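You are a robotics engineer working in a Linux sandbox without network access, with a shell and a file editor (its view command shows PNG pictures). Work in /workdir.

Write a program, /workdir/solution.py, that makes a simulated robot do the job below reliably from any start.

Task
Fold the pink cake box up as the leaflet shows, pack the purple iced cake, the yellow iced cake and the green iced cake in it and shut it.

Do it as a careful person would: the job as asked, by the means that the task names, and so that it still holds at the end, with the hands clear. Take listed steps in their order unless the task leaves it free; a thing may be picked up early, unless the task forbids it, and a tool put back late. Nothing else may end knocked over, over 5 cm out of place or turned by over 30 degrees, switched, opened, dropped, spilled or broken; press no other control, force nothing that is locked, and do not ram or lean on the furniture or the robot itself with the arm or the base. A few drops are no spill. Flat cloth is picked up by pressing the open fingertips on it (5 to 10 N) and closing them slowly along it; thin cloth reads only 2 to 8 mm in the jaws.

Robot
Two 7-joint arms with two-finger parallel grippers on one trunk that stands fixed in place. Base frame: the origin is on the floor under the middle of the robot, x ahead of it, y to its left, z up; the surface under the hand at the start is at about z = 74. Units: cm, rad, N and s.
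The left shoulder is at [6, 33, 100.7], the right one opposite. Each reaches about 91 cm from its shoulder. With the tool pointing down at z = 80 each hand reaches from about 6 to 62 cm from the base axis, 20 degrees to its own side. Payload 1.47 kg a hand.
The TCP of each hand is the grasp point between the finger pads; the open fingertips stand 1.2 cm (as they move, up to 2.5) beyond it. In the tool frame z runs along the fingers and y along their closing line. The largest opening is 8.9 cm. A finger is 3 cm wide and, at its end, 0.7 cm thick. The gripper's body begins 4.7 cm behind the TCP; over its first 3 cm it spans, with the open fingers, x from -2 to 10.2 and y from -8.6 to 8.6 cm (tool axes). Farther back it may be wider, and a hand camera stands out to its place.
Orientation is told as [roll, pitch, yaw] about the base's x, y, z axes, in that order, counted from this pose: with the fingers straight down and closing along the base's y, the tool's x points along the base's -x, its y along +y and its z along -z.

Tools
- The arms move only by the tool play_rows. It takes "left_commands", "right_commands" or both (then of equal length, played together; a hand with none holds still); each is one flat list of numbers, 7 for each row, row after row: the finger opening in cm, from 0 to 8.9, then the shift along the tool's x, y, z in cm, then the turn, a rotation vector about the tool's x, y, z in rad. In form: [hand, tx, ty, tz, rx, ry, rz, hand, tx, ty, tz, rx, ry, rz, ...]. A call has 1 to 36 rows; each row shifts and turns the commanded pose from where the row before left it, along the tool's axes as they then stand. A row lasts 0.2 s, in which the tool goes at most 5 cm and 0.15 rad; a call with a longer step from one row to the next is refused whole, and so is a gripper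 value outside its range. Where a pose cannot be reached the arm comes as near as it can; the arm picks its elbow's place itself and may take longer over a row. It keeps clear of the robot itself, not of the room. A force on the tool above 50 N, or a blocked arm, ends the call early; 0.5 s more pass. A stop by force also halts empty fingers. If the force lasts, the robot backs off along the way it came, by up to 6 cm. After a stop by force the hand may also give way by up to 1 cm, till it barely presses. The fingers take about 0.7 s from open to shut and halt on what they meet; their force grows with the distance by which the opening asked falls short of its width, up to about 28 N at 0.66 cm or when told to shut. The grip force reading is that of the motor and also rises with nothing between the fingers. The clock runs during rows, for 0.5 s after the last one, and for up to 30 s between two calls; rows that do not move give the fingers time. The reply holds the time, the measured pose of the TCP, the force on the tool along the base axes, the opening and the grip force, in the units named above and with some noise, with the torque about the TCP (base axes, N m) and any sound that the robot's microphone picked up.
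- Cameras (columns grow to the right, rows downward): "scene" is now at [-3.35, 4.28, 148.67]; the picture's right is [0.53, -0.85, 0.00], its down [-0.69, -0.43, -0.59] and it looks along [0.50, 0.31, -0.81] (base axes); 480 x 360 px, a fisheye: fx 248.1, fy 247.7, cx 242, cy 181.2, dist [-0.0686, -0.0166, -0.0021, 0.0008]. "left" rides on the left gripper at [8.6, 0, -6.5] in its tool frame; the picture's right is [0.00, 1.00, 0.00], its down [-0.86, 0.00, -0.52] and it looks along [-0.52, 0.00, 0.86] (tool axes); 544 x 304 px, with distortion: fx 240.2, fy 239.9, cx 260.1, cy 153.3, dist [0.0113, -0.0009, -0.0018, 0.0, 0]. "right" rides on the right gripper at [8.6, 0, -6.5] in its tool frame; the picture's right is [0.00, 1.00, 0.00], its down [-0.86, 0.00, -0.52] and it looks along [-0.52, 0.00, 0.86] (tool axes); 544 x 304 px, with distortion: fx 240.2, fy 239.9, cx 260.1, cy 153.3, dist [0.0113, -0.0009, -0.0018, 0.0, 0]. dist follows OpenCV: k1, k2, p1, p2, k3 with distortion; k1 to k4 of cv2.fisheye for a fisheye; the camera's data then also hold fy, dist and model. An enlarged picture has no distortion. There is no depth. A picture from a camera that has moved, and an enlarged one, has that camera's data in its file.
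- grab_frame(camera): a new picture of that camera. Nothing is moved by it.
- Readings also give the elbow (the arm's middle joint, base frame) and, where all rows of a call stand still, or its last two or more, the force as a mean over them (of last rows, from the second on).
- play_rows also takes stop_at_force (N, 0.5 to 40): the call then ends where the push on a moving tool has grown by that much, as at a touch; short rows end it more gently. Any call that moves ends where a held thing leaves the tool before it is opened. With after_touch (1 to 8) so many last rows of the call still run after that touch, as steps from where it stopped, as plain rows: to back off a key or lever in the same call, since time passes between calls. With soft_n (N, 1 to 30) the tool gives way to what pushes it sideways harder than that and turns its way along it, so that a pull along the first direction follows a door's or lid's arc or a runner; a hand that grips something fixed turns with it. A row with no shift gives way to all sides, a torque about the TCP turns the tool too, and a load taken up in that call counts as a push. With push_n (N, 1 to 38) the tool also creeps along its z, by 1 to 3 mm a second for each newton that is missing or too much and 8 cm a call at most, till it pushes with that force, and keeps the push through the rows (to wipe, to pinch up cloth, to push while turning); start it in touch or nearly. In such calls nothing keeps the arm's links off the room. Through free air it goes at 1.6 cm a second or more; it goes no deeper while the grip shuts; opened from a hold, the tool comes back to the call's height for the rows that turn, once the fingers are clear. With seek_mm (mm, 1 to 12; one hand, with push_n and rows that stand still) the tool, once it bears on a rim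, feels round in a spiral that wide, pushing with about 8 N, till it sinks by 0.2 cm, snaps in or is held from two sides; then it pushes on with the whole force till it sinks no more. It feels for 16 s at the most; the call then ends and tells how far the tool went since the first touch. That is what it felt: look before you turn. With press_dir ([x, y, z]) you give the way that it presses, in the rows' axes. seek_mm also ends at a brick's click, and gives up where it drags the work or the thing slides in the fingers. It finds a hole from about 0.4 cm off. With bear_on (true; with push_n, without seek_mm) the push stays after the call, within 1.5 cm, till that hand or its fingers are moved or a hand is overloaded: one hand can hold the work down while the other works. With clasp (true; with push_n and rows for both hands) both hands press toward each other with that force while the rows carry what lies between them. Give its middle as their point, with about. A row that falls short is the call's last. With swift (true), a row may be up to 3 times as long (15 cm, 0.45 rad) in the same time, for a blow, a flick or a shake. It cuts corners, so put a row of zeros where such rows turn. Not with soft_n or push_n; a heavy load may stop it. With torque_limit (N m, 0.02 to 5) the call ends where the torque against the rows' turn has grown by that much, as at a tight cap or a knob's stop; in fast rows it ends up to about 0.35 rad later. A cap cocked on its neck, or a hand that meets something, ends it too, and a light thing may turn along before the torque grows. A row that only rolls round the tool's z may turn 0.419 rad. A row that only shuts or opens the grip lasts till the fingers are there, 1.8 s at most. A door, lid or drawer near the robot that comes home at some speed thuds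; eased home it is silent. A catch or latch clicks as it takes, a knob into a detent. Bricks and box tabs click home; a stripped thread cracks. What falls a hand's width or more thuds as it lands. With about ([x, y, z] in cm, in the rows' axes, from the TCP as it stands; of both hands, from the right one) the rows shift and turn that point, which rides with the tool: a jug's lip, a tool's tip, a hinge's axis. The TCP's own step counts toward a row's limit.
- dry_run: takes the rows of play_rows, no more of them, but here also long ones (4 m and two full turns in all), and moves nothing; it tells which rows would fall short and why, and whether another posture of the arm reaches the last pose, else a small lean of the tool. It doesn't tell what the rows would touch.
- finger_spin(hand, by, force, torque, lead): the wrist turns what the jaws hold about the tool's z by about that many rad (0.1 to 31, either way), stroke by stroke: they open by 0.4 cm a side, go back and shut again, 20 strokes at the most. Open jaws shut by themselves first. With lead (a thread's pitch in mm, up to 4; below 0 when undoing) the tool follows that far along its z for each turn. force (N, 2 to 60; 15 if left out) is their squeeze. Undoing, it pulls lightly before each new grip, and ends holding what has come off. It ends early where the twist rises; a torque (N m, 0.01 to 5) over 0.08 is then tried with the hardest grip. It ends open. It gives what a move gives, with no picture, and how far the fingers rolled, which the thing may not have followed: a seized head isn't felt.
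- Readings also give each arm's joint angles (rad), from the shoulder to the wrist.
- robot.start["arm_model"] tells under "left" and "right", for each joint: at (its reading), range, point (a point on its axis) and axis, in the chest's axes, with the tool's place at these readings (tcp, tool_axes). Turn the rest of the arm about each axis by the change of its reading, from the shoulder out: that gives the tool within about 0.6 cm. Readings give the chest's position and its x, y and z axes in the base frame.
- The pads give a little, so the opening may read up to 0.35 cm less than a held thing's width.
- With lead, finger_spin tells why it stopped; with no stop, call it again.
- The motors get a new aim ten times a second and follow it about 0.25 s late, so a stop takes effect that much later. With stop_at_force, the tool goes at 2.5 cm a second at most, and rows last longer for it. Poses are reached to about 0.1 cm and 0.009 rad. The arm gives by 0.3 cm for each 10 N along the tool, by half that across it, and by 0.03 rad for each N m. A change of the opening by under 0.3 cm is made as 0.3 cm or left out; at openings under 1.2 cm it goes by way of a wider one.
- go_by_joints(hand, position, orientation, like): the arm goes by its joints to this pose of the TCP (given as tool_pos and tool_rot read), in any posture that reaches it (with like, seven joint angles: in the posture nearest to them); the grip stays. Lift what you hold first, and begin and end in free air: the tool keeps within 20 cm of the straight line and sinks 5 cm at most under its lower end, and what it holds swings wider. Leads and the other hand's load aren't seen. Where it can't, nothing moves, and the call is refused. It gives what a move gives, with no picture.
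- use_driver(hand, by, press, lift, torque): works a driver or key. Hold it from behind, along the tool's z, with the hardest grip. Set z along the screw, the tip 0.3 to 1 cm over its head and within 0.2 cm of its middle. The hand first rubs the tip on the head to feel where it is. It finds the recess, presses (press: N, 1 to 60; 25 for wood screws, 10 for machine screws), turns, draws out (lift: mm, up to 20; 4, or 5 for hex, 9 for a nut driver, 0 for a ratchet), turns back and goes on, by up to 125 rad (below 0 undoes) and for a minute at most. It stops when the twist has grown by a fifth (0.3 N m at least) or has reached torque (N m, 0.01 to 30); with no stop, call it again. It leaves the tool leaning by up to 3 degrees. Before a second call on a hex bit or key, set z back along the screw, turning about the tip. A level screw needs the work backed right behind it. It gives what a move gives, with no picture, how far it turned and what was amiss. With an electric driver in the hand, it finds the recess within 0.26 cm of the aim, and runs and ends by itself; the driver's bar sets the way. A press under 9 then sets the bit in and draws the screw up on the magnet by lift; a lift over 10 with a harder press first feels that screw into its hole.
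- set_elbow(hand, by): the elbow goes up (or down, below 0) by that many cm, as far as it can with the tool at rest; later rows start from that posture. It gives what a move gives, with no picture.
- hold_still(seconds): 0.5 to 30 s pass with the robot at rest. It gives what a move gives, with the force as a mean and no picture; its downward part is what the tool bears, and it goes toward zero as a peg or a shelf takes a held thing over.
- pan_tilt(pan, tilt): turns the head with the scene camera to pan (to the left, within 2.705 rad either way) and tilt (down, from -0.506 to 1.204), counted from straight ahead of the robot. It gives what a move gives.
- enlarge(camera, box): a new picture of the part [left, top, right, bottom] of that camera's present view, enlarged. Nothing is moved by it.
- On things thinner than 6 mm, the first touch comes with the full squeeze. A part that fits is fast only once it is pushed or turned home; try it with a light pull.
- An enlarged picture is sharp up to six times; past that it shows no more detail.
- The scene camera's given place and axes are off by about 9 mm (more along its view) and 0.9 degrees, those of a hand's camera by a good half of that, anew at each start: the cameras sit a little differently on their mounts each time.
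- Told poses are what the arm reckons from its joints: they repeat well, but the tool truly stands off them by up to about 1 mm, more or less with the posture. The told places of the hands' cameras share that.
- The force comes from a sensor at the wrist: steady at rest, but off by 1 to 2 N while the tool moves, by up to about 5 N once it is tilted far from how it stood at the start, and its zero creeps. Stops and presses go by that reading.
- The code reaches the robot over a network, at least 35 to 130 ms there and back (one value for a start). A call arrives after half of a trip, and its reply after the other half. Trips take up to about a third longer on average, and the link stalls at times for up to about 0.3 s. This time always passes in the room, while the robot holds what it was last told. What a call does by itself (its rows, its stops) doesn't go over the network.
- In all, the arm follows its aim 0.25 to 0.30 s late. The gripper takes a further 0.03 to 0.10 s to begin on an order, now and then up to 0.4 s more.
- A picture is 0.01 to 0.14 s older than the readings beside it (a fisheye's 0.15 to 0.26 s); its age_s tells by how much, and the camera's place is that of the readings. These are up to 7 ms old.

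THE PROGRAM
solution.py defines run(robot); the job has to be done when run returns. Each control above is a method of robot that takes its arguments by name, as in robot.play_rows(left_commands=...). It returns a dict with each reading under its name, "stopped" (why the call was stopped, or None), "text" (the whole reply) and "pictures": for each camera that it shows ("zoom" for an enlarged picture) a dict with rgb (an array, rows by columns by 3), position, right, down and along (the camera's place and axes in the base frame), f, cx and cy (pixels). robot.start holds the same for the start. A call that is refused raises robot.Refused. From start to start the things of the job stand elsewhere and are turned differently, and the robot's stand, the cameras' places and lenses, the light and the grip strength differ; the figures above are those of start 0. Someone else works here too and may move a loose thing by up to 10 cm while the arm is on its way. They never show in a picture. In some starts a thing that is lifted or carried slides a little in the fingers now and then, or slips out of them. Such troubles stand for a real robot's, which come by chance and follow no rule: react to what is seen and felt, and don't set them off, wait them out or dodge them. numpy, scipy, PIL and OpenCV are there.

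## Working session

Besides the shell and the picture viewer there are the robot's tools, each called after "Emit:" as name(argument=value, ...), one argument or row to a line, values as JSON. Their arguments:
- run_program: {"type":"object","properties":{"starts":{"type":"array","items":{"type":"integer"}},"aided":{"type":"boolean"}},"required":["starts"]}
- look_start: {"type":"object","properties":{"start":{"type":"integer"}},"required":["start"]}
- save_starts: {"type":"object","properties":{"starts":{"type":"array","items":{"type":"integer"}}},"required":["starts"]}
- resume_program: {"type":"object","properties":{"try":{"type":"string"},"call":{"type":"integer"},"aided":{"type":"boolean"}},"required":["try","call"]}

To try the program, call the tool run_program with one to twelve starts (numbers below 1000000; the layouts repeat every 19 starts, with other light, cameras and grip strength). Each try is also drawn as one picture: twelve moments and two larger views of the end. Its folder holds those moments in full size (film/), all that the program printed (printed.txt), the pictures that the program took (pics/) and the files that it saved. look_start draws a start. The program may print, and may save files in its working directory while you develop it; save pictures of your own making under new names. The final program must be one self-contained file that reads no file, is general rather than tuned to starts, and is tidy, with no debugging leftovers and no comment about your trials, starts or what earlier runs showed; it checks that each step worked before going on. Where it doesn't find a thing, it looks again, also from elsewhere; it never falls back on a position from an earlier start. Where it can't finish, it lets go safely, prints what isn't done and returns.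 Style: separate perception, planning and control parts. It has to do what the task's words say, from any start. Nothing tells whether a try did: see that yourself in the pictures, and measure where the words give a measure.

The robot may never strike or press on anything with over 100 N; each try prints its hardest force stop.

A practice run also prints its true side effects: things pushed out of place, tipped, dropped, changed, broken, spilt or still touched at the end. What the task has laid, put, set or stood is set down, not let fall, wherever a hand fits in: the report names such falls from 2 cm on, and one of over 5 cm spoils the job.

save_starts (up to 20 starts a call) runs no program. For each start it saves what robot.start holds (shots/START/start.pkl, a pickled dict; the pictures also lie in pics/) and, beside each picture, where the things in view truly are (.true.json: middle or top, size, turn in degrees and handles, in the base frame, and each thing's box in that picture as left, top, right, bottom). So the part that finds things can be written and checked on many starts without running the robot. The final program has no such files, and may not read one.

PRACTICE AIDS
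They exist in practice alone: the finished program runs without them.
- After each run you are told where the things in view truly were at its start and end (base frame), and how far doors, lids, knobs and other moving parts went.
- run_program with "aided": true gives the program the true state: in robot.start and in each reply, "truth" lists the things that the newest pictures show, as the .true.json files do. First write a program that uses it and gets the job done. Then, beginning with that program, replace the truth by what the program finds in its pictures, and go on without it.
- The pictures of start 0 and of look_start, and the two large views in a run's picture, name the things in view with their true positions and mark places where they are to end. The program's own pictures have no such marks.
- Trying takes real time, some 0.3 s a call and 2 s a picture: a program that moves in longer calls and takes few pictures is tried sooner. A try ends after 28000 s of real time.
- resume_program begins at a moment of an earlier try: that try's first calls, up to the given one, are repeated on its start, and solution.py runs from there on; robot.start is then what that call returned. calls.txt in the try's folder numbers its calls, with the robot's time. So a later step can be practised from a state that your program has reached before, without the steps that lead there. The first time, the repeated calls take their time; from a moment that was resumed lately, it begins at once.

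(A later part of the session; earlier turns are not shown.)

Emit:
run_program(
  starts=[1016,9,28,15,34,53,7,5,10,12,13,18],
  aided=true,
)

```text
start 1016: the program ran to its end; ended at 1220 s after 767 calls; force stops 0; side effects: none; picture: runs/085_start1016/film.png
truly, at the start (base frame, cm): pink cake box middle [46.5, 19.9, 74.1], turned -72.0 degrees; purple iced cake middle [53.7, 43.2, 75.2], turned -58.0 degrees; pink cake box inside top [46.7, 20.0, 74.3], turned -72.0 degrees; yellow iced cake middle [29.3, 34.1, 75.2], turned 91.0 degrees; green iced cake middle [35.3, -13.0, 75.2], turned -87.0 degrees; pink cake box right front ear middle [41.1, 6.9, 74.1], turned to -0.0 degrees (shut 90.0, open 0.0); pink cake box left front ear middle [34.6, 27.5, 74.1], turned to -0.0 degrees (shut 90.0, open 0.0); pink cake box right side middle [49.8, 9.6, 74.1], turned to 0.0 degrees (shut 90.0, open 0.0); pink cake box left side middle [43.2, 30.2, 74.1], turned to 0.0 degrees (shut 90.0, open 0.0); pink cake box right back ear middle [58.1, 12.3, 74.1], turned to 0.0 degrees (shut 90.0, open 0.0); pink cake box front wall middle [38.1, 17.2, 74.1], turned to -0.0 degrees (shut 90.0, open 0.0); pink cake box wall top middle [35.7, 16.5, 74.1], turned to -0.0 degrees (shut 90.0, open 0.0); pink cake box left back ear middle [51.6, 32.8, 74.1], turned to 0.0 degrees (shut 90.0, open 0.0); pink cake box inner wall middle [33.4, 15.7, 74.1], turned to 0.0 degrees (shut 90.0, open 0.0); pink cake box back wall middle [54.9, 22.6, 74.1], turned to -0.0 degrees (shut 90.0, open 0.0); pink cake box right lid wing middle [66.0, 15.8, 74.1], turned to 0.0 degrees (shut 90.0, open 0.0)
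truly, at the end (base frame, cm): pink cake box middle [46.9, 2.7, 74.1], turned -4.0 degrees; purple iced cake middle [42.0, 3.6, 75.5], turned -94.0 degrees; pink cake box inside top [46.9, 2.9, 74.3], turned -4.0 degrees; yellow iced cake middle [47.0, 3.3, 75.5], turned 87.0 degrees; green iced cake middle [51.9, 3.1, 75.5], turned -94.0 degrees; napkin middle [53.0, -34.4, 75.9], its own corners [[51.6, -37.1, 74.0], [42.5, -32.7, 74.1], [51.8, -25.9, 74.6], [65.9, -41.5, 74.1]], 24% lying open; pink cake box wall top middle [46.5, -3.6, 78.5], turned to 81.6 degrees (shut 90.0, open 0.0); pink cake box front wall middle [46.5, -3.9, 76.3], turned to 89.4 degrees (shut 90.0, open 0.0); pink cake box inner wall middle [46.6, -3.2, 76.4], turned to 97.4 degrees (shut 90.0, open 0.0); pink cake box left front ear middle [40.6, -3.2, 76.3], turned to 89.5 degrees (shut 90.0, open 0.0); pink cake box lid flap middle [46.6, -2.8, 76.4], turned to 85.1 degrees (shut 90.0, open 0.0); pink cake box right front ear middle [52.4, -3.9, 76.3], turned to 89.6 degrees (shut 90.0, open 0.0); pink cake box back wall middle [47.4, 9.5, 76.3], turned to 87.2 degrees (shut 90.0, open 0.0); pink cake box left back ear middle [41.1, 9.5, 76.3], turned to 89.3 degrees (shut 90.0, open 0.0); pink cake box right back ear middle [53.5, 8.7, 76.3], turned to 89.4 degrees (shut 90.0, open 0.0); pink cake box lid middle [47.0, 3.4, 78.3], turned to 94.4 degrees (shut 90.0, open 0.0)
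truly, parts that move: pink cake box right front ear turns from 90 (shut) to 0 (open) degrees: -0 at the start, -71.3 to 148.2 on the way, 89.6 at the end; pink cake box left front ear turns from 90 (shut) to 0 (open) degrees: -0 at the start, -70.4 to 151.6 on the way, 89.5 at the end; pink cake box right side turns from 90 (shut) to 0 (open) degrees: 0 at the start, -0.2 to 158.4 on the way, 90.9 at the end; pink cake box left side turns from 90 (shut) to 0 (open) degrees: 0 at the start, 0 to 158.1 on the way, 90 at the end; pink cake box right back ear turns from 90 (shut) to 0 (open) degrees: 0 at the start, -71.3 to 145 on the way, 89.4 at the end; pink cake box front wall turns from 90 (shut) to 0 (open) degrees: -0 at the start, -0 to 90.7 on the way, 89.4 at the end; pink cake box wall top turns from 90 (shut) to 0 (open) degrees: -0 at the start, -0.2 to 98.8 on the way, 81.6 at the end; pink cake box left back ear turns from 90 (shut) to 0 (open) degrees: 0 at the start, -70.3 to 142.3 on the way, 89.3 at the end
Could not fold the far wing: the edge slipped off the pad
Could not fold the flap: the edge slipped off the pad
The box is folded, packed and shut.
END [767 1220s] real 1291

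start 9: the program ran to its end; ended at 1155 s after 769 calls; force stops 1, the hardest at 50 N; side effects: none; picture: runs/085_start9/film.png
truly, at the start (base frame, cm): pink cake box middle [46.5, 19.9, 74.1], turned -72.0 degrees; purple iced cake middle [53.7, 43.2, 75.2], turned -58.0 degrees; pink cake box inside top [46.7, 20.0, 74.3], turned -72.0 degrees; yellow iced cake middle [29.3, 34.1, 75.2], turned 91.0 degrees; green iced cake middle [35.3, -13.0, 75.2], turned -87.0 degrees; pink cake box right front ear middle [41.1, 6.9, 74.1], turned to -0.0 degrees (shut 90.0, open 0.0); pink cake box right side middle [49.8, 9.6, 74.1], turned to 0.0 degrees (shut 90.0, open 0.0); pink cake box left front ear middle [34.6, 27.5, 74.1], turned to -0.0 degrees (shut 90.0, open 0.0); pink cake box right back ear middle [58.1, 12.3, 74.1], turned to 0.0 degrees (shut 90.0, open 0.0); pink cake box front wall middle [38.1, 17.2, 74.1], turned to -0.0 degrees (shut 90.0, open 0.0); pink cake box wall top middle [35.7, 16.5, 74.1], turned to -0.0 degrees (shut 90.0, open 0.0); pink cake box inner wall middle [33.4, 15.7, 74.1], turned to 0.0 degrees (shut 90.0, open 0.0); pink cake box left side middle [43.2, 30.2, 74.1], turned to 0.0 degrees (shut 90.0, open 0.0); pink cake box back wall middle [54.9, 22.6, 74.1], turned to -0.0 degrees (shut 90.0, open 0.0); pink cake box right lid wing middle [66.0, 15.8, 74.1], turned to 0.0 degrees (shut 90.0, open 0.0); pink cake box left back ear middle [51.6, 32.8, 74.1], turned to 0.0 degrees (shut 90.0, open 0.0)
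truly, at the end (base frame, cm): pink cake box middle [47.0, 2.6, 74.1], turned -3.0 degrees; purple iced cake middle [42.0, 3.5, 75.5], turned -94.0 degrees; pink cake box inside top [47.0, 2.8, 74.3], turned -3.0 degrees; yellow iced cake middle [47.0, 3.2, 75.5], turned 89.0 degrees; green iced cake middle [51.9, 2.9, 75.5], turned -93.0 degrees; napkin middle [53.0, -34.4, 75.9], its own corners [[51.6, -37.1, 74.0], [42.5, -32.7, 74.1], [51.8, -25.9, 74.6], [65.9, -41.5, 74.1]], 24% lying open; pink cake box wall top middle [46.6, -3.7, 78.5], turned to 80.8 degrees (shut 90.0, open 0.0); pink cake box front wall middle [46.6, -4.1, 76.3], turned to 89.4 degrees (shut 90.0, open 0.0); pink cake box inner wall middle [46.6, -3.3, 76.4], turned to 98.1 degrees (shut 90.0, open 0.0); pink cake box lid flap middle [46.7, -2.9, 76.7], turned to 86.4 degrees (shut 90.0, open 0.0); pink cake box left front ear middle [40.7, -3.4, 76.3], turned to 89.5 degrees (shut 90.0, open 0.0); pink cake box right front ear middle [52.5, -4.1, 76.3], turned to 89.6 degrees (shut 90.0, open 0.0); pink cake box back wall middle [47.4, 9.4, 76.3], turned to 87.1 degrees (shut 90.0, open 0.0); pink cake box left back ear middle [41.1, 9.3, 76.3], turned to 89.3 degrees (shut 90.0, open 0.0); pink cake box right back ear middle [53.5, 8.6, 76.3], turned to 89.4 degrees (shut 90.0, open 0.0); pink cake box lid middle [47.0, 3.3, 78.4], turned to 93.1 degrees (shut 90.0, open 0.0)
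truly, parts that move: pink cake box right front ear turns from 90 (shut) to 0 (open) degrees: -0 at the start, -71 to 146.2 on the way, 89.6 at the end; pink cake box right side turns from 90 (shut) to 0 (open) degrees: 0 at the start, -0.2 to 158.3 on the way, 90.5 at the end; pink cake box left front ear turns from 90 (shut) to 0 (open) degrees: -0 at the start, -70.7 to 149.7 on the way, 89.5 at the end; pink cake box right back ear turns from 90 (shut) to 0 (open) degrees: 0 at the start, -70.9 to 143.9 on the way, 89.4 at the end; pink cake box front wall turns from 90 (shut) to 0 (open) degrees: -0 at the start, -0 to 90.6 on the way, 89.4 at the end; pink cake box wall top turns from 90 (shut) to 0 (open) degrees: -0 at the start, -0.1 to 98.7 on the way, 80.8 at the end; pink cake box inner wall turns from 90 (shut) to 0 (open) degrees: 0 at the start, 0 to 109.2 on the way, 98.1 at the end; pink cake box left side turns from 90 (shut) to 0 (open) degrees: 0 at the start, 0 to 158.2 on the way, 89.9 at the end
Could not slide the blank into place: stopped in row 15 (right hand): the force on the tool passed its limit at 50 N (the readings are from after the stop); the commanded pose is now the measured one
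Could not pack the purple cake: stopped (left hand): the held thing left the tool; the commanded pose is now the measured one
The box is folded, packed and shut.
END [769 1155s] real 1270

start 28: the program ran to its end; ended at 1132 s after 705 calls; force stops 0; side effects: none; picture: runs/085_start28/film.png
truly, at the start (base frame, cm): pink cake box middle [46.5, 19.9, 74.1], turned -72.0 degrees; purple iced cake middle [53.7, 43.2, 75.2], turned -58.0 degrees; pink cake box inside top [46.7, 20.0, 74.3], turned -72.0 degrees; yellow iced cake middle [29.3, 34.1, 75.2], turned 91.0 degrees; green iced cake middle [35.3, -13.0, 75.2], turned -87.0 degrees; pink cake box right side middle [49.8, 9.6, 74.1], turned to 0.0 degrees (shut 90.0, open 0.0); pink cake box right front ear middle [41.1, 6.9, 74.1], turned to -0.0 degrees (shut 90.0, open 0.0); pink cake box right back ear middle [58.1, 12.3, 74.1], turned to 0.0 degrees (shut 90.0, open 0.0); pink cake box right lid wing middle [66.0, 15.8, 74.1], turned to 0.0 degrees (shut 90.0, open 0.0); pink cake box front wall middle [38.1, 17.2, 74.1], turned to -0.0 degrees (shut 90.0, open 0.0); pink cake box wall top middle [35.7, 16.5, 74.1], turned to -0.0 degrees (shut 90.0, open 0.0); pink cake box back wall middle [54.9, 22.6, 74.1], turned to -0.0 degrees (shut 90.0, open 0.0); pink cake box left side middle [43.2, 30.2, 74.1], turned to 0.0 degrees (shut 90.0, open 0.0); pink cake box left front ear middle [34.6, 27.5, 74.1], turned to -0.0 degrees (shut 90.0, open 0.0); pink cake box inner wall middle [33.4, 15.7, 74.1], turned to 0.0 degrees (shut 90.0, open 0.0); pink cake box left back ear middle [51.6, 32.8, 74.1], turned to 0.0 degrees (shut 90.0, open 0.0)
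truly, at the end (base frame, cm): pink cake box middle [47.0, 2.6, 74.1], turned -2.0 degrees; purple iced cake middle [42.2, 3.4, 75.5], turned -93.0 degrees; pink cake box inside top [47.0, 2.8, 74.3], turned -2.0 degrees; yellow iced cake middle [47.1, 3.2, 75.5], turned 88.0 degrees; green iced cake middle [51.9, 3.0, 75.5], turned -92.0 degrees; napkin middle [53.0, -34.4, 75.9], its own corners [[51.6, -37.1, 74.0], [42.5, -32.7, 74.1], [51.8, -25.9, 74.6], [65.9, -41.5, 74.1]], 24% lying open; pink cake box wall top middle [46.8, -3.7, 78.5], turned to 80.3 degrees (shut 90.0, open 0.0); pink cake box front wall middle [46.8, -4.1, 76.3], turned to 89.4 degrees (shut 90.0, open 0.0); pink cake box inner wall middle [46.8, -3.3, 76.4], turned to 98.6 degrees (shut 90.0, open 0.0); pink cake box lid flap middle [46.8, -2.9, 76.5], turned to 85.4 degrees (shut 90.0, open 0.0); pink cake box right front ear middle [52.7, -3.9, 76.3], turned to 89.6 degrees (shut 90.0, open 0.0); pink cake box back wall middle [47.2, 9.4, 76.3], turned to 87.1 degrees (shut 90.0, open 0.0); pink cake box left back ear middle [41.0, 9.2, 76.3], turned to 89.4 degrees (shut 90.0, open 0.0); pink cake box right back ear middle [53.4, 8.7, 76.3], turned to 89.4 degrees (shut 90.0, open 0.0); pink cake box lid middle [47.0, 3.3, 78.3], turned to 94.1 degrees (shut 90.0, open 0.0); pink cake box left side middle [38.4, 2.9, 76.3], turned to 90.4 degrees (shut 90.0, open 0.0)
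truly, parts that move: pink cake box right side turns from 90 (shut) to 0 (open) degrees: 0 at the start, -0.1 to 158.2 on the way, 90.4 at the end; pink cake box right front ear turns from 90 (shut) to 0 (open) degrees: -0 at the start, -70.7 to 148.9 on the way, 89.6 at the end; pink cake box right back ear turns from 90 (shut) to 0 (open) degrees: 0 at the start, -70.7 to 143.5 on the way, 89.4 at the end; pink cake box right lid wing turns from 90 (shut) to 0 (open) degrees: 0 at the start, 0 to 159.9 on the way, 94.9 at the end; pink cake box front wall turns from 90 (shut) to 0 (open) degrees: -0 at the start, -0 to 90.7 on the way, 89.4 at the end; pink cake box wall top turns from 90 (shut) to 0 (open) degrees: -0 at the start, -0.1 to 99 on the way, 80.3 at the end; pink cake box back wall turns from 90 (shut) to 0 (open) degrees: -0 at the start, -0.3 to 90.6 on the way, 87.1 at the end; pink cake box left side turns from 90 (shut) to 0 (open) degrees: 0 at the start, 0 to 157.5 on the way, 90.4 at the end
The box is folded, packed and shut.
END [705 1132s] real 1214

start 15: the program ran to its end; ended at 1210 s after 719 calls; force stops 0; side effects: none; picture: runs/085_start15/film.png
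truly, at the start (base frame, cm): pink cake box middle [55.6, 18.4, 74.1], turned -79.0 degrees; purple iced cake middle [52.5, 40.1, 75.2], turned -140.0 degrees; pink cake box inside top [55.8, 18.5, 74.3], turned -79.0 degrees; yellow iced cake middle [43.6, 43.1, 75.2], turned 116.0 degrees; green iced cake middle [69.0, -6.3, 75.2], turned -78.0 degrees; pink cake box left front ear middle [44.6, 27.2, 74.1], turned to -0.0 degrees (shut 90.0, open 0.0); pink cake box right front ear middle [48.9, 6.1, 74.1], turned to -0.0 degrees (shut 90.0, open 0.0); pink cake box inner wall middle [42.1, 15.7, 74.1], turned to 0.0 degrees (shut 90.0, open 0.0); pink cake box wall top middle [44.5, 16.2, 74.1], turned to -0.0 degrees (shut 90.0, open 0.0); pink cake box right side middle [57.7, 7.8, 74.1], turned to 0.0 degrees (shut 90.0, open 0.0); pink cake box left side middle [53.5, 29.0, 74.1], turned to 0.0 degrees (shut 90.0, open 0.0); pink cake box front wall middle [46.9, 16.7, 74.1], turned to -0.0 degrees (shut 90.0, open 0.0); pink cake box right back ear middle [66.3, 9.6, 74.1], turned to 0.0 degrees (shut 90.0, open 0.0); pink cake box left back ear middle [62.1, 30.7, 74.1], turned to 0.0 degrees (shut 90.0, open 0.0); pink cake box back wall middle [64.3, 20.2, 74.1], turned to -0.0 degrees (shut 90.0, open 0.0); pink cake box right lid wing middle [74.6, 12.2, 74.1], turned to 0.0 degrees (shut 90.0, open 0.0)
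truly, at the end (base frame, cm): pink cake box middle [50.3, 3.0, 74.1], turned -5.0 degrees; purple iced cake middle [45.4, 4.1, 75.5], turned -94.0 degrees; pink cake box inside top [50.3, 3.1, 74.3], turned -5.0 degrees; yellow iced cake middle [50.2, 3.7, 75.5], turned 88.0 degrees; pink cake box wall top middle [49.7, -3.4, 78.5], turned to 81.5 degrees (shut 90.0, open 0.0); napkin middle [63.0, -34.4, 75.9], its own corners [[61.6, -37.1, 74.0], [52.5, -32.7, 74.1], [61.8, -25.9, 74.6], [75.9, -41.5, 74.1]], 24% lying open; pink cake box front wall middle [49.7, -3.7, 76.3], turned to 89.4 degrees (shut 90.0, open 0.0); pink cake box inner wall middle [49.8, -3.0, 76.4], turned to 97.4 degrees (shut 90.0, open 0.0); pink cake box left front ear middle [43.8, -2.8, 76.3], turned to 89.6 degrees (shut 90.0, open 0.0); pink cake box lid flap middle [49.8, -2.5, 76.7], turned to 86.5 degrees (shut 90.0, open 0.0); pink cake box right front ear middle [55.6, -3.9, 76.3], turned to 89.6 degrees (shut 90.0, open 0.0); pink cake box left back ear middle [44.6, 9.8, 76.3], turned to 89.3 degrees (shut 90.0, open 0.0); pink cake box back wall middle [50.9, 9.7, 76.3], turned to 87.0 degrees (shut 90.0, open 0.0); pink cake box right back ear middle [57.0, 8.8, 76.3], turned to 89.3 degrees (shut 90.0, open 0.0); pink cake box lid middle [50.3, 3.7, 78.4], turned to 93.0 degrees (shut 90.0, open 0.0); pink cake box left lid wing middle [42.2, 4.1, 76.8], turned to 92.2 degrees (shut 90.0, open 0.0)
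truly, parts that move: pink cake box left front ear turns from 90 (shut) to 0 (open) degrees: -0 at the start, -69.6 to 149.8 on the way, 89.6 at the end; pink cake box right front ear turns from 90 (shut) to 0 (open) degrees: -0 at the start, -69.7 to 148.2 on the way, 89.6 at the end; pink cake box inner wall turns from 90 (shut) to 0 (open) degrees: 0 at the start, 0 to 110 on the way, 97.4 at the end; pink cake box wall top turns from 90 (shut) to 0 (open) degrees: -0 at the start, -0.1 to 99.1 on the way, 81.5 at the end; pink cake box right side turns from 90 (shut) to 0 (open) degrees: 0 at the start, -0.1 to 157.9 on the way, 90.2 at the end; pink cake box left side turns from 90 (shut) to 0 (open) degrees: 0 at the start, 0 to 157.8 on the way, 90.2 at the end; pink cake box front wall turns from 90 (shut) to 0 (open) degrees: -0 at the start, -0 to 91 on the way, 89.4 at the end; pink cake box right back ear turns from 90 (shut) to 0 (open) degrees: 0 at the start, -69.7 to 142.6 on the way, 89.3 at the end
The box is folded, packed and shut.
END [719 1210s] real 1295

start 34: the program ran to its end; ended at 1168 s after 705 calls; force stops 0; side effects: none; picture: runs/085_start34/film.png
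truly, at the start (base frame, cm): pink cake box middle [55.6, 18.4, 74.1], turned -79.0 degrees; purple iced cake middle [52.5, 40.1, 75.2], turned -140.0 degrees; pink cake box inside top [55.8, 18.5, 74.3], turned -79.0 degrees; yellow iced cake middle [43.6, 43.1, 75.2], turned 116.0 degrees; green iced cake middle [69.0, -6.3, 75.2], turned -78.0 degrees; pink cake box right front ear middle [48.9, 6.1, 74.1], turned to -0.0 degrees (shut 90.0, open 0.0); pink cake box right side middle [57.7, 7.8, 74.1], turned to 0.0 degrees (shut 90.0, open 0.0); pink cake box wall top middle [44.5, 16.2, 74.1], turned to -0.0 degrees (shut 90.0, open 0.0); pink cake box inner wall middle [42.1, 15.7, 74.1], turned to 0.0 degrees (shut 90.0, open 0.0); pink cake box front wall middle [46.9, 16.7, 74.1], turned to -0.0 degrees (shut 90.0, open 0.0); pink cake box right back ear middle [66.3, 9.6, 74.1], turned to 0.0 degrees (shut 90.0, open 0.0); pink cake box left front ear middle [44.6, 27.2, 74.1], turned to -0.0 degrees (shut 90.0, open 0.0); pink cake box back wall middle [64.3, 20.2, 74.1], turned to -0.0 degrees (shut 90.0, open 0.0); pink cake box left side middle [53.5, 29.0, 74.1], turned to 0.0 degrees (shut 90.0, open 0.0); pink cake box right lid wing middle [74.6, 12.2, 74.1], turned to 0.0 degrees (shut 90.0, open 0.0); pink cake box left back ear middle [62.1, 30.7, 74.1], turned to 0.0 degrees (shut 90.0, open 0.0)
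truly, at the end (base frame, cm): pink cake box middle [50.0, 2.6, 74.1], turned -5.0 degrees; purple iced cake middle [44.9, 3.5, 75.5], turned -95.0 degrees; pink cake box inside top [50.0, 2.7, 74.3], turned -5.0 degrees; yellow iced cake middle [49.8, 3.1, 75.5], turned 88.0 degrees; pink cake box wall top middle [49.5, -3.8, 78.5], turned to 81.6 degrees (shut 90.0, open 0.0); napkin middle [63.0, -34.4, 75.9], its own corners [[61.6, -37.1, 74.0], [52.5, -32.7, 74.1], [61.8, -25.9, 74.6], [75.9, -41.5, 74.1]], 24% lying open; pink cake box front wall middle [49.5, -4.1, 76.3], turned to 89.4 degrees (shut 90.0, open 0.0); pink cake box inner wall middle [49.5, -3.4, 76.4], turned to 97.4 degrees (shut 90.0, open 0.0); pink cake box left front ear middle [43.6, -3.3, 76.3], turned to 89.6 degrees (shut 90.0, open 0.0); pink cake box lid flap middle [49.6, -2.9, 76.7], turned to 86.3 degrees (shut 90.0, open 0.0); pink cake box right front ear middle [55.4, -4.2, 76.3], turned to 89.6 degrees (shut 90.0, open 0.0); pink cake box left back ear middle [44.4, 9.4, 76.3], turned to 89.4 degrees (shut 90.0, open 0.0); pink cake box back wall middle [50.6, 9.3, 76.3], turned to 87.1 degrees (shut 90.0, open 0.0); pink cake box right back ear middle [56.7, 8.4, 76.3], turned to 89.4 degrees (shut 90.0, open 0.0); pink cake box lid middle [50.1, 3.3, 78.4], turned to 93.1 degrees (shut 90.0, open 0.0); pink cake box left side middle [41.4, 3.3, 76.3], turned to 90.7 degrees (shut 90.0, open 0.0)
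truly, parts that move: pink cake box right front ear turns from 90 (shut) to 0 (open) degrees: -0 at the start, -69.1 to 146.4 on the way, 89.6 at the end; pink cake box right side turns from 90 (shut) to 0 (open) degrees: 0 at the start, -0.1 to 157.8 on the way, 90.5 at the end; pink cake box wall top turns from 90 (shut) to 0 (open) degrees: -0 at the start, -0.1 to 98.8 on the way, 81.6 at the end; pink cake box inner wall turns from 90 (shut) to 0 (open) degrees: 0 at the start, 0 to 108.6 on the way, 97.4 at the end; pink cake box front wall turns from 90 (shut) to 0 (open) degrees: -0 at the start, -0 to 90.7 on the way, 89.4 at the end; pink cake box right back ear turns from 90 (shut) to 0 (open) degrees: 0 at the start, -69.1 to 144.1 on the way, 89.4 at the end; pink cake box left front ear turns from 90 (shut) to 0 (open) degrees: -0 at the start, -72.8 to 149.4 on the way, 89.6 at the end; pink cake box back wall turns from 90 (shut) to 0 (open) degrees: -0 at the start, -0.2 to 90.6 on the way, 87.1 at the end
The box is folded, packed and shut.
END [705 1168s] real 1229

start 53: the program ran to its end; ended at 1149 s after 717 calls; force stops 0; side effects: none; picture: runs/085_start53/film.png
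truly, at the start (base frame, cm): pink cake box middle [55.6, 18.4, 74.1], turned -79.0 degrees; purple iced cake middle [52.5, 40.1, 75.2], turned -140.0 degrees; pink cake box inside top [55.8, 18.5, 74.3], turned -79.0 degrees; yellow iced cake middle [43.6, 43.1, 75.2], turned 116.0 degrees; green iced cake middle [69.0, -6.3, 75.2], turned -78.0 degrees; pink cake box right front ear middle [48.9, 6.1, 74.1], turned to -0.0 degrees (shut 90.0, open 0.0); pink cake box right side middle [57.7, 7.8, 74.1], turned to 0.0 degrees (shut 90.0, open 0.0); pink cake box wall top middle [44.5, 16.2, 74.1], turned to -0.0 degrees (shut 90.0, open 0.0); pink cake box inner wall middle [42.1, 15.7, 74.1], turned to 0.0 degrees (shut 90.0, open 0.0); pink cake box front wall middle [46.9, 16.7, 74.1], turned to -0.0 degrees (shut 90.0, open 0.0); pink cake box left front ear middle [44.6, 27.2, 74.1], turned to -0.0 degrees (shut 90.0, open 0.0); pink cake box right back ear middle [66.3, 9.6, 74.1], turned to 0.0 degrees (shut 90.0, open 0.0); pink cake box left side middle [53.5, 29.0, 74.1], turned to 0.0 degrees (shut 90.0, open 0.0); pink cake box back wall middle [64.3, 20.2, 74.1], turned to -0.0 degrees (shut 90.0, open 0.0); pink cake box left back ear middle [62.1, 30.7, 74.1], turned to 0.0 degrees (shut 90.0, open 0.0); pink cake box right lid wing middle [74.6, 12.2, 74.1], turned to 0.0 degrees (shut 90.0, open 0.0)
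truly, at the end (base frame, cm): pink cake box middle [50.3, 2.8, 74.1], turned -3.0 degrees; purple iced cake middle [45.4, 3.7, 75.5], turned -93.0 degrees; pink cake box inside top [50.3, 3.0, 74.3], turned -3.0 degrees; yellow iced cake middle [50.3, 3.4, 75.5], turned 90.0 degrees; pink cake box wall top middle [50.0, -3.6, 78.5], turned to 81.2 degrees (shut 90.0, open 0.0); napkin middle [63.0, -34.4, 75.9], its own corners [[61.6, -37.1, 74.0], [52.5, -32.7, 74.1], [61.8, -25.9, 74.6], [75.9, -41.5, 74.1]], 24% lying open; pink cake box front wall middle [49.9, -3.9, 76.3], turned to 89.4 degrees (shut 90.0, open 0.0); pink cake box left front ear middle [44.0, -3.2, 76.3], turned to 89.5 degrees (shut 90.0, open 0.0); pink cake box inner wall middle [50.0, -3.2, 76.4], turned to 97.7 degrees (shut 90.0, open 0.0); pink cake box lid flap middle [50.0, -2.7, 76.6], turned to 86.1 degrees (shut 90.0, open 0.0); pink cake box right front ear middle [55.9, -3.8, 76.3], turned to 89.6 degrees (shut 90.0, open 0.0); pink cake box left back ear middle [44.4, 9.4, 76.3], turned to 89.3 degrees (shut 90.0, open 0.0); pink cake box back wall middle [50.6, 9.6, 76.3], turned to 87.1 degrees (shut 90.0, open 0.0); pink cake box right back ear middle [56.8, 8.8, 76.3], turned to 89.4 degrees (shut 90.0, open 0.0); pink cake box lid middle [50.3, 3.5, 78.4], turned to 93.4 degrees (shut 90.0, open 0.0); pink cake box left side middle [41.6, 3.2, 76.3], turned to 89.8 degrees (shut 90.0, open 0.0)
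truly, parts that move: pink cake box right front ear turns from 90 (shut) to 0 (open) degrees: -0 at the start, -70.9 to 149.9 on the way, 89.6 at the end; pink cake box right side turns from 90 (shut) to 0 (open) degrees: 0 at the start, -0.1 to 158.3 on the way, 90.7 at the end; pink cake box wall top turns from 90 (shut) to 0 (open) degrees: -0 at the start, -0.1 to 99.1 on the way, 81.2 at the end; pink cake box inner wall turns from 90 (shut) to 0 (open) degrees: 0 at the start, 0 to 108.7 on the way, 97.7 at the end; pink cake box front wall turns from 90 (shut) to 0 (open) degrees: -0 at the start, -0 to 91.3 on the way, 89.4 at the end; pink cake box left front ear turns from 90 (shut) to 0 (open) degrees: -0 at the start, -75.3 to 149.1 on the way, 89.5 at the end; pink cake box right back ear turns from 90 (shut) to 0 (open) degrees: 0 at the start, -70.9 to 143.5 on the way, 89.4 at the end; pink cake box left side turns from 90 (shut) to 0 (open) degrees: 0 at the start, 0 to 159.6 on the way, 89.8 at the end
The box is folded, packed and shut.
END [717 1149s] real 1222

start 7: the program ran to its end; ended at 1114 s after 724 calls; force stops 0; side effects: none; picture: runs/085_start7/film.png
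truly, at the start (base frame, cm): pink cake box middle [53.2, 15.5, 74.1], turned -72.0 degrees; purple iced cake middle [59.4, 37.0, 75.2], turned 134.0 degrees; pink cake box inside top [53.4, 15.5, 74.3], turned -72.0 degrees; yellow iced cake middle [51.4, 46.8, 75.2], turned -32.0 degrees; green iced cake middle [58.5, -3.6, 75.2], turned 144.0 degrees; pink cake box right front ear middle [48.0, 2.4, 74.1], turned to -0.0 degrees (shut 90.0, open 0.0); pink cake box wall top middle [42.5, 12.0, 74.1], turned to -0.0 degrees (shut 90.0, open 0.0); pink cake box front wall middle [44.8, 12.7, 74.1], turned to -0.0 degrees (shut 90.0, open 0.0); pink cake box inner wall middle [40.1, 11.2, 74.1], turned to 0.0 degrees (shut 90.0, open 0.0); pink cake box right side middle [56.6, 5.2, 74.1], turned to 0.0 degrees (shut 90.0, open 0.0); pink cake box right back ear middle [64.9, 7.9, 74.1], turned to 0.0 degrees (shut 90.0, open 0.0); pink cake box left front ear middle [41.3, 22.9, 74.1], turned to -0.0 degrees (shut 90.0, open 0.0); pink cake box back wall middle [61.6, 18.2, 74.1], turned to -0.0 degrees (shut 90.0, open 0.0); pink cake box left side middle [49.9, 25.8, 74.1], turned to 0.0 degrees (shut 90.0, open 0.0); pink cake box left back ear middle [58.2, 28.4, 74.1], turned to 0.0 degrees (shut 90.0, open 0.0); pink cake box right lid wing middle [72.8, 11.5, 74.1], turned to 0.0 degrees (shut 90.0, open 0.0)
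truly, at the end (base frame, cm): pink cake box middle [50.0, 7.8, 74.1], turned -4.0 degrees; purple iced cake middle [45.2, 8.8, 75.5], turned 86.0 degrees; pink cake box inside top [50.0, 8.0, 74.3], turned -4.0 degrees; yellow iced cake middle [50.0, 8.4, 75.5], turned -92.0 degrees; pink cake box wall top middle [49.6, 1.5, 78.5], turned to 81.7 degrees (shut 90.0, open 0.0); napkin middle [63.1, -29.4, 75.9], its own corners [[61.6, -32.1, 74.0], [52.6, -27.7, 74.1], [61.8, -20.9, 74.6], [75.9, -36.4, 74.1]], 24% lying open; pink cake box front wall middle [49.6, 1.2, 76.3], turned to 89.4 degrees (shut 90.0, open 0.0); pink cake box inner wall middle [49.6, 1.9, 76.4], turned to 97.3 degrees (shut 90.0, open 0.0); pink cake box left front ear middle [43.7, 1.9, 76.3], turned to 89.6 degrees (shut 90.0, open 0.0); pink cake box lid flap middle [49.6, 2.3, 76.9], turned to 87.0 degrees (shut 90.0, open 0.0); pink cake box right front ear middle [55.5, 1.1, 76.3], turned to 89.6 degrees (shut 90.0, open 0.0); pink cake box left back ear middle [44.3, 14.6, 76.3], turned to 89.4 degrees (shut 90.0, open 0.0); pink cake box back wall middle [50.5, 14.6, 76.3], turned to 87.0 degrees (shut 90.0, open 0.0); pink cake box right back ear middle [56.6, 13.7, 76.3], turned to 89.4 degrees (shut 90.0, open 0.0); pink cake box lid middle [50.1, 8.6, 78.5], turned to 92.3 degrees (shut 90.0, open 0.0); pink cake box left lid wing middle [41.9, 8.8, 76.9], turned to 91.8 degrees (shut 90.0, open 0.0)
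truly, parts that move: pink cake box right front ear turns from 90 (shut) to 0 (open) degrees: -0 at the start, -69.3 to 148.1 on the way, 89.6 at the end; pink cake box wall top turns from 90 (shut) to 0 (open) degrees: -0 at the start, -0.1 to 99.2 on the way, 81.7 at the end; pink cake box front wall turns from 90 (shut) to 0 (open) degrees: -0 at the start, -0 to 90.8 on the way, 89.4 at the end; pink cake box inner wall turns from 90 (shut) to 0 (open) degrees: 0 at the start, 0 to 110 on the way, 97.3 at the end; pink cake box right side turns from 90 (shut) to 0 (open) degrees: 0 at the start, 0 to 157.8 on the way, 90.7 at the end; pink cake box right back ear turns from 90 (shut) to 0 (open) degrees: 0 at the start, -69.3 to 144.9 on the way, 89.4 at the end; pink cake box left front ear turns from 90 (shut) to 0 (open) degrees: -0 at the start, -72.2 to 149.7 on the way, 89.6 at the end; pink cake box back wall turns from 90 (shut) to 0 (open) degrees: -0 at the start, -0.2 to 90.6 on the way, 87 at the end
Could not pack the purple cake: stopped (left hand): the held thing left the tool; the commanded pose is now the measured one
The box is folded, packed and shut.
END [724 1114s] real 1187

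start 5: the program ran to its end; ended at 1107 s after 695 calls; force stops 0; side effects: none; picture: runs/085_start5/film.png
truly, at the start (base frame, cm): pink cake box middle [47.6, 19.0, 74.1], turned -103.0 degrees; purple iced cake middle [67.6, 45.8, 75.2], turned -154.0 degrees; pink cake box inside top [47.8, 19.0, 74.3], turned -103.0 degrees; yellow iced cake middle [51.1, 40.4, 75.2], turned 61.0 degrees; green iced cake middle [58.6, -1.6, 75.2], turned 109.0 degrees; pink cake box right back ear middle [53.8, 6.6, 74.1], turned to 0.0 degrees (shut 90.0, open 0.0); pink cake box right side middle [45.3, 8.5, 74.1], turned to 0.0 degrees (shut 90.0, open 0.0); pink cake box left front ear middle [41.1, 31.5, 74.1], turned to -0.0 degrees (shut 90.0, open 0.0); pink cake box right lid wing middle [62.4, 5.7, 74.1], turned to 0.0 degrees (shut 90.0, open 0.0); pink cake box left side middle [50.0, 29.6, 74.1], turned to 0.0 degrees (shut 90.0, open 0.0); pink cake box back wall middle [56.2, 17.1, 74.1], turned to -0.0 degrees (shut 90.0, open 0.0); pink cake box right front ear middle [36.4, 10.5, 74.1], turned to -0.0 degrees (shut 90.0, open 0.0); pink cake box lid middle [64.3, 15.3, 74.1], turned to -0.0 degrees (shut 90.0, open 0.0); pink cake box wall top middle [36.6, 21.5, 74.1], turned to -0.0 degrees (shut 90.0, open 0.0); pink cake box front wall middle [39.0, 21.0, 74.1], turned to -0.0 degrees (shut 90.0, open 0.0); pink cake box inner wall middle [34.2, 22.0, 74.1], turned to 0.0 degrees (shut 90.0, open 0.0)
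truly, at the end (base frame, cm): pink cake box middle [47.7, 7.7, 74.1], turned -2.0 degrees; purple iced cake middle [42.7, 8.4, 75.5], turned -91.0 degrees; pink cake box inside top [47.7, 7.9, 74.3], turned -2.0 degrees; yellow iced cake middle [47.7, 8.4, 75.5], turned 88.0 degrees; napkin middle [58.0, -29.4, 75.9], its own corners [[56.6, -32.1, 74.0], [47.5, -27.7, 74.1], [56.8, -20.9, 74.6], [70.9, -36.5, 74.1]], 24% lying open; pink cake box wall top middle [47.5, 1.4, 78.5], turned to 81.0 degrees (shut 90.0, open 0.0); pink cake box front wall middle [47.5, 1.1, 76.3], turned to 89.4 degrees (shut 90.0, open 0.0); pink cake box left front ear middle [41.6, 1.6, 76.3], turned to 89.6 degrees (shut 90.0, open 0.0); pink cake box inner wall middle [47.6, 1.8, 76.4], turned to 97.9 degrees (shut 90.0, open 0.0); pink cake box lid flap middle [47.6, 2.2, 76.8], turned to 86.7 degrees (shut 90.0, open 0.0); pink cake box right front ear middle [53.5, 1.2, 76.3], turned to 89.6 degrees (shut 90.0, open 0.0); pink cake box back wall middle [47.9, 14.5, 76.3], turned to 87.0 degrees (shut 90.0, open 0.0); pink cake box left back ear middle [41.7, 14.3, 76.3], turned to 89.4 degrees (shut 90.0, open 0.0); pink cake box right back ear middle [54.1, 13.9, 76.3], turned to 89.4 degrees (shut 90.0, open 0.0); pink cake box lid middle [47.8, 8.4, 78.5], turned to 92.7 degrees (shut 90.0, open 0.0); pink cake box left lid wing middle [39.6, 8.4, 76.9], turned to 91.2 degrees (shut 90.0, open 0.0)
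truly, parts that move: pink cake box right back ear turns from 90 (shut) to 0 (open) degrees: 0 at the start, -71.2 to 144 on the way, 89.4 at the end; pink cake box right side turns from 90 (shut) to 0 (open) degrees: 0 at the start, -0.2 to 158.4 on the way, 90.8 at the end; pink cake box left front ear turns from 90 (shut) to 0 (open) degrees: -0 at the start, -73.3 to 148.8 on the way, 89.6 at the end; pink cake box right lid wing turns from 90 (shut) to 0 (open) degrees: 0 at the start, 0 to 157.6 on the way, 93.5 at the end; pink cake box left side turns from 90 (shut) to 0 (open) degrees: 0 at the start, 0 to 159 on the way, 90.7 at the end; pink cake box back wall turns from 90 (shut) to 0 (open) degrees: -0 at the start, -0.3 to 90.6 on the way, 87 at the end; pink cake box right front ear turns from 90 (shut) to 0 (open) degrees: -0 at the start, -71.3 to 147 on the way, 89.6 at the end; pink cake box lid turns from 90 (shut) to 0 (open) degrees: -0 at the start, -0.2 to 92.7 on the way, 92.7 at the end
The box is folded, packed and shut.
END [695 1107s] real 1192

start 10: the program ran to its end; ended at 1098 s after 675 calls; force stops 0; side effects: none; picture: runs/085_start10/film.png
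truly, at the start (base frame, cm): pink cake box middle [51.0, 17.8, 74.1], turned 81.0 degrees; purple iced cake middle [45.1, 37.3, 75.2], turned 34.0 degrees; pink cake box inside top [50.8, 17.8, 74.3], turned 81.0 degrees; yellow iced cake middle [57.9, 41.5, 75.2], turned -154.0 degrees; green iced cake middle [51.7, -2.2, 75.2], turned -20.0 degrees; pink cake box left side middle [49.3, 7.1, 74.1], turned to 0.0 degrees (shut 90.0, open 0.0); pink cake box left back ear middle [40.7, 8.5, 74.1], turned to 0.0 degrees (shut 90.0, open 0.0); pink cake box left front ear middle [58.3, 5.7, 74.1], turned to -0.0 degrees (shut 90.0, open 0.0); pink cake box right lid wing middle [35.4, 30.2, 74.1], turned to 0.0 degrees (shut 90.0, open 0.0); pink cake box left lid wing middle [32.3, 10.8, 74.1], turned to 0.0 degrees (shut 90.0, open 0.0); pink cake box back wall middle [42.3, 19.2, 74.1], turned to -0.0 degrees (shut 90.0, open 0.0); pink cake box right back ear middle [44.0, 29.8, 74.1], turned to 0.0 degrees (shut 90.0, open 0.0); pink cake box front wall middle [59.7, 16.4, 74.1], turned to -0.0 degrees (shut 90.0, open 0.0); pink cake box lid flap middle [26.3, 21.7, 74.1], turned to -0.0 degrees (shut 90.0, open 0.0); pink cake box wall top middle [62.2, 16.0, 74.1], turned to -0.0 degrees (shut 90.0, open 0.0); pink cake box lid middle [34.1, 20.5, 74.1], turned to -0.0 degrees (shut 90.0, open 0.0)
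truly, at the end (base frame, cm): pink cake box middle [48.4, 2.8, 74.1], turned 1.0 degrees; purple iced cake middle [43.4, 3.4, 75.5], turned 91.0 degrees; pink cake box inside top [48.4, 3.0, 74.3], turned 1.0 degrees; yellow iced cake middle [48.2, 3.4, 75.5], turned -88.0 degrees; napkin middle [58.0, -34.4, 75.9], its own corners [[56.6, -37.1, 74.0], [47.5, -32.7, 74.1], [56.8, -25.9, 74.6], [70.9, -41.5, 74.1]], 24% lying open; pink cake box wall top middle [48.5, -3.6, 78.5], turned to 81.5 degrees (shut 90.0, open 0.0); pink cake box front wall middle [48.5, -3.9, 76.3], turned to 89.4 degrees (shut 90.0, open 0.0); pink cake box inner wall middle [48.5, -3.2, 76.4], turned to 97.5 degrees (shut 90.0, open 0.0); pink cake box lid flap middle [48.5, -2.7, 76.6], turned to 86.1 degrees (shut 90.0, open 0.0); pink cake box right front ear middle [54.5, -3.4, 76.3], turned to 89.6 degrees (shut 90.0, open 0.0); pink cake box back wall middle [48.2, 9.6, 76.3], turned to 87.1 degrees (shut 90.0, open 0.0); pink cake box left back ear middle [42.0, 9.0, 76.3], turned to 89.4 degrees (shut 90.0, open 0.0); pink cake box right back ear middle [54.4, 9.3, 76.3], turned to 89.4 degrees (shut 90.0, open 0.0); pink cake box lid middle [48.4, 3.5, 78.4], turned to 93.4 degrees (shut 90.0, open 0.0); pink cake box left side middle [39.8, 2.6, 76.3], turned to 90.8 degrees (shut 90.0, open 0.0); pink cake box left lid wing middle [40.3, 3.1, 76.8], turned to 93.0 degrees (shut 90.0, open 0.0)
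truly, parts that move: pink cake box left side turns from 90 (shut) to 0 (open) degrees: 0 at the start, -0.1 to 158.3 on the way, 90.8 at the end; pink cake box left back ear turns from 90 (shut) to 0 (open) degrees: 0 at the start, -71.2 to 145.2 on the way, 89.4 at the end; pink cake box left front ear turns from 90 (shut) to 0 (open) degrees: -0 at the start, -71.2 to 148.2 on the way, 89.6 at the end; pink cake box right lid wing turns from 90 (shut) to 0 (open) degrees: 0 at the start, 0 to 158 on the way, 93.8 at the end; pink cake box left lid wing turns from 90 (shut) to 0 (open) degrees: 0 at the start, 0 to 156.7 on the way, 93 at the end; pink cake box back wall turns from 90 (shut) to 0 (open) degrees: -0 at the start, -0.2 to 90.6 on the way, 87.1 at the end; pink cake box right back ear turns from 90 (shut) to 0 (open) degrees: 0 at the start, -68.9 to 143.2 on the way, 89.4 at the end; pink cake box front wall turns from 90 (shut) to 0 (open) degrees: -0 at the start, -0 to 90.8 on the way, 89.4 at the end
The box is folded, packed and shut.
END [675 1098s] real 1195

start 12: the program ran to its end; ended at 1188 s after 736 calls; force stops 0; side effects: none; picture: runs/085_start12/film.png
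truly, at the start (base frame, cm): pink cake box middle [42.9, 19.6, 74.1], turned -128.0 degrees; purple iced cake middle [32.0, 46.2, 75.2], turned 37.0 degrees; pink cake box inside top [43.0, 19.4, 74.3], turned -128.0 degrees; yellow iced cake middle [50.1, 37.5, 75.2], turned -14.0 degrees; green iced cake middle [33.0, -1.6, 75.2], turned 155.0 degrees; pink cake box right back ear middle [43.0, 5.7, 74.1], turned to 0.0 degrees (shut 90.0, open 0.0); pink cake box right lid wing middle [50.4, 1.1, 74.1], turned to 0.0 degrees (shut 90.0, open 0.0); pink cake box inner wall middle [32.1, 28.1, 74.1], turned to 0.0 degrees (shut 90.0, open 0.0); pink cake box back wall middle [49.8, 14.1, 74.1], turned to -0.0 degrees (shut 90.0, open 0.0); pink cake box lid middle [56.3, 8.9, 74.1], turned to -0.0 degrees (shut 90.0, open 0.0); pink cake box right side middle [36.1, 11.1, 74.1], turned to 0.0 degrees (shut 90.0, open 0.0); pink cake box wall top middle [34.0, 26.6, 74.1], turned to -0.0 degrees (shut 90.0, open 0.0); pink cake box front wall middle [35.9, 25.0, 74.1], turned to -0.0 degrees (shut 90.0, open 0.0); pink cake box left front ear middle [42.5, 33.6, 74.1], turned to -0.0 degrees (shut 90.0, open 0.0); pink cake box lid flap middle [62.4, 4.0, 74.1], turned to 0.0 degrees (shut 90.0, open 0.0); pink cake box left lid wing middle [62.6, 16.4, 74.1], turned to 0.0 degrees (shut 90.0, open 0.0)
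truly, at the end (base frame, cm): pink cake box middle [41.0, 7.7, 74.1], turned -3.0 degrees; purple iced cake middle [36.1, 8.6, 75.5], turned 87.0 degrees; pink cake box inside top [41.0, 7.9, 74.3], turned -3.0 degrees; yellow iced cake middle [41.0, 8.3, 75.5], turned -93.0 degrees; green iced cake middle [46.0, 8.1, 75.5], turned 86.0 degrees; napkin middle [48.0, -29.4, 75.9], its own corners [[46.6, -32.1, 74.0], [37.5, -27.7, 74.1], [46.8, -20.9, 74.6], [60.9, -36.5, 74.1]], 24% lying open; pink cake box wall top middle [40.7, 1.4, 78.5], turned to 81.7 degrees (shut 90.0, open 0.0); pink cake box front wall middle [40.7, 1.0, 76.3], turned to 89.4 degrees (shut 90.0, open 0.0); pink cake box inner wall middle [40.7, 1.7, 76.4], turned to 97.3 degrees (shut 90.0, open 0.0); pink cake box left front ear middle [34.8, 1.6, 76.3], turned to 89.6 degrees (shut 90.0, open 0.0); pink cake box lid flap middle [40.8, 2.2, 76.6], turned to 85.8 degrees (shut 90.0, open 0.0); pink cake box right front ear middle [46.6, 1.1, 76.3], turned to 89.6 degrees (shut 90.0, open 0.0); pink cake box back wall middle [41.3, 14.5, 76.3], turned to 87.1 degrees (shut 90.0, open 0.0); pink cake box left back ear middle [35.1, 14.3, 76.3], turned to 89.4 degrees (shut 90.0, open 0.0); pink cake box right back ear middle [47.5, 13.8, 76.3], turned to 89.4 degrees (shut 90.0, open 0.0); pink cake box lid middle [41.0, 8.4, 78.4], turned to 93.7 degrees (shut 90.0, open 0.0)
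truly, parts that move: pink cake box right back ear turns from 90 (shut) to 0 (open) degrees: 0 at the start, -70.3 to 143.9 on the way, 89.4 at the end; pink cake box right lid wing turns from 90 (shut) to 0 (open) degrees: 0 at the start, 0 to 156.9 on the way, 93.1 at the end; pink cake box inner wall turns from 90 (shut) to 0 (open) degrees: 0 at the start, 0 to 109.5 on the way, 97.3 at the end; pink cake box back wall turns from 90 (shut) to 0 (open) degrees: -0 at the start, -0.2 to 90.6 on the way, 87.1 at the end; pink cake box lid turns from 90 (shut) to 0 (open) degrees: -0 at the start, -0.2 to 93.7 on the way, 93.7 at the end; pink cake box right side turns from 90 (shut) to 0 (open) degrees: 0 at the start, -0.1 to 158.1 on the way, 90.4 at the end; pink cake box wall top turns from 90 (shut) to 0 (open) degrees: -0 at the start, -0.1 to 99.1 on the way, 81.7 at the end; pink cake box front wall turns from 90 (shut) to 0 (open) degrees: -0 at the start, -0 to 91 on the way, 89.4 at the end
The box is folded, packed and shut.
END [736 1188s] real 1286

start 13: the program ran to its end; ended at 1076 s after 655 calls; force stops 0; side effects: none; picture: runs/085_start13/film.png
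truly, at the start (base frame, cm): pink cake box middle [41.3, 20.3, 74.1], turned -64.0 degrees; purple iced cake middle [33.2, 47.2, 75.2], turned -1.0 degrees; pink cake box inside top [41.5, 20.4, 74.3], turned -64.0 degrees; yellow iced cake middle [45.7, 44.2, 75.2], turned -77.0 degrees; green iced cake middle [39.3, -2.4, 75.2], turned 12.0 degrees; pink cake box right front ear middle [38.0, 6.6, 74.1], turned to -0.0 degrees (shut 90.0, open 0.0); pink cake box right side middle [46.1, 10.6, 74.1], turned to 0.0 degrees (shut 90.0, open 0.0); pink cake box front wall middle [33.4, 16.4, 74.1], turned to -0.0 degrees (shut 90.0, open 0.0); pink cake box wall top middle [31.2, 15.3, 74.1], turned to -0.0 degrees (shut 90.0, open 0.0); pink cake box left front ear middle [28.4, 25.9, 74.1], turned to -0.0 degrees (shut 90.0, open 0.0); pink cake box inner wall middle [29.0, 14.2, 74.1], turned to 0.0 degrees (shut 90.0, open 0.0); pink cake box left side middle [36.5, 30.0, 74.1], turned to 0.0 degrees (shut 90.0, open 0.0); pink cake box right back ear middle [53.9, 14.5, 74.1], turned to 0.0 degrees (shut 90.0, open 0.0); pink cake box left back ear middle [44.3, 33.8, 74.1], turned to 0.0 degrees (shut 90.0, open 0.0); pink cake box back wall middle [49.2, 24.2, 74.1], turned to -0.0 degrees (shut 90.0, open 0.0); pink cake box left lid wing middle [52.5, 36.8, 74.1], turned to 0.0 degrees (shut 90.0, open 0.0)
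truly, at the end (base frame, cm): pink cake box middle [43.7, 7.8, 74.1], turned -4.0 degrees; purple iced cake middle [38.9, 8.6, 75.5], turned 87.0 degrees; pink cake box inside top [43.7, 7.9, 74.3], turned -4.0 degrees; yellow iced cake middle [43.6, 8.2, 75.5], turned -90.0 degrees; green iced cake middle [48.6, 8.0, 75.5], turned 87.0 degrees; napkin middle [53.1, -29.4, 75.9], its own corners [[51.6, -32.1, 74.0], [42.6, -27.7, 74.1], [51.8, -20.9, 74.6], [65.9, -36.5, 74.1]], 24% lying open; pink cake box wall top middle [43.3, 1.4, 78.5], turned to 80.9 degrees (shut 90.0, open 0.0); pink cake box front wall middle [43.3, 1.1, 76.3], turned to 89.4 degrees (shut 90.0, open 0.0); pink cake box inner wall middle [43.4, 1.8, 76.4], turned to 98.0 degrees (shut 90.0, open 0.0); pink cake box left front ear middle [37.5, 1.8, 76.3], turned to 89.6 degrees (shut 90.0, open 0.0); pink cake box lid flap middle [43.4, 2.2, 76.4], turned to 85.3 degrees (shut 90.0, open 0.0); pink cake box right front ear middle [49.2, 1.1, 76.3], turned to 89.6 degrees (shut 90.0, open 0.0); pink cake box back wall middle [44.1, 14.5, 76.3], turned to 87.2 degrees (shut 90.0, open 0.0); pink cake box left back ear middle [38.0, 14.5, 76.3], turned to 89.4 degrees (shut 90.0, open 0.0); pink cake box right back ear middle [50.3, 13.7, 76.3], turned to 89.4 degrees (shut 90.0, open 0.0); pink cake box lid middle [43.8, 8.5, 78.3], turned to 94.3 degrees (shut 90.0, open 0.0)
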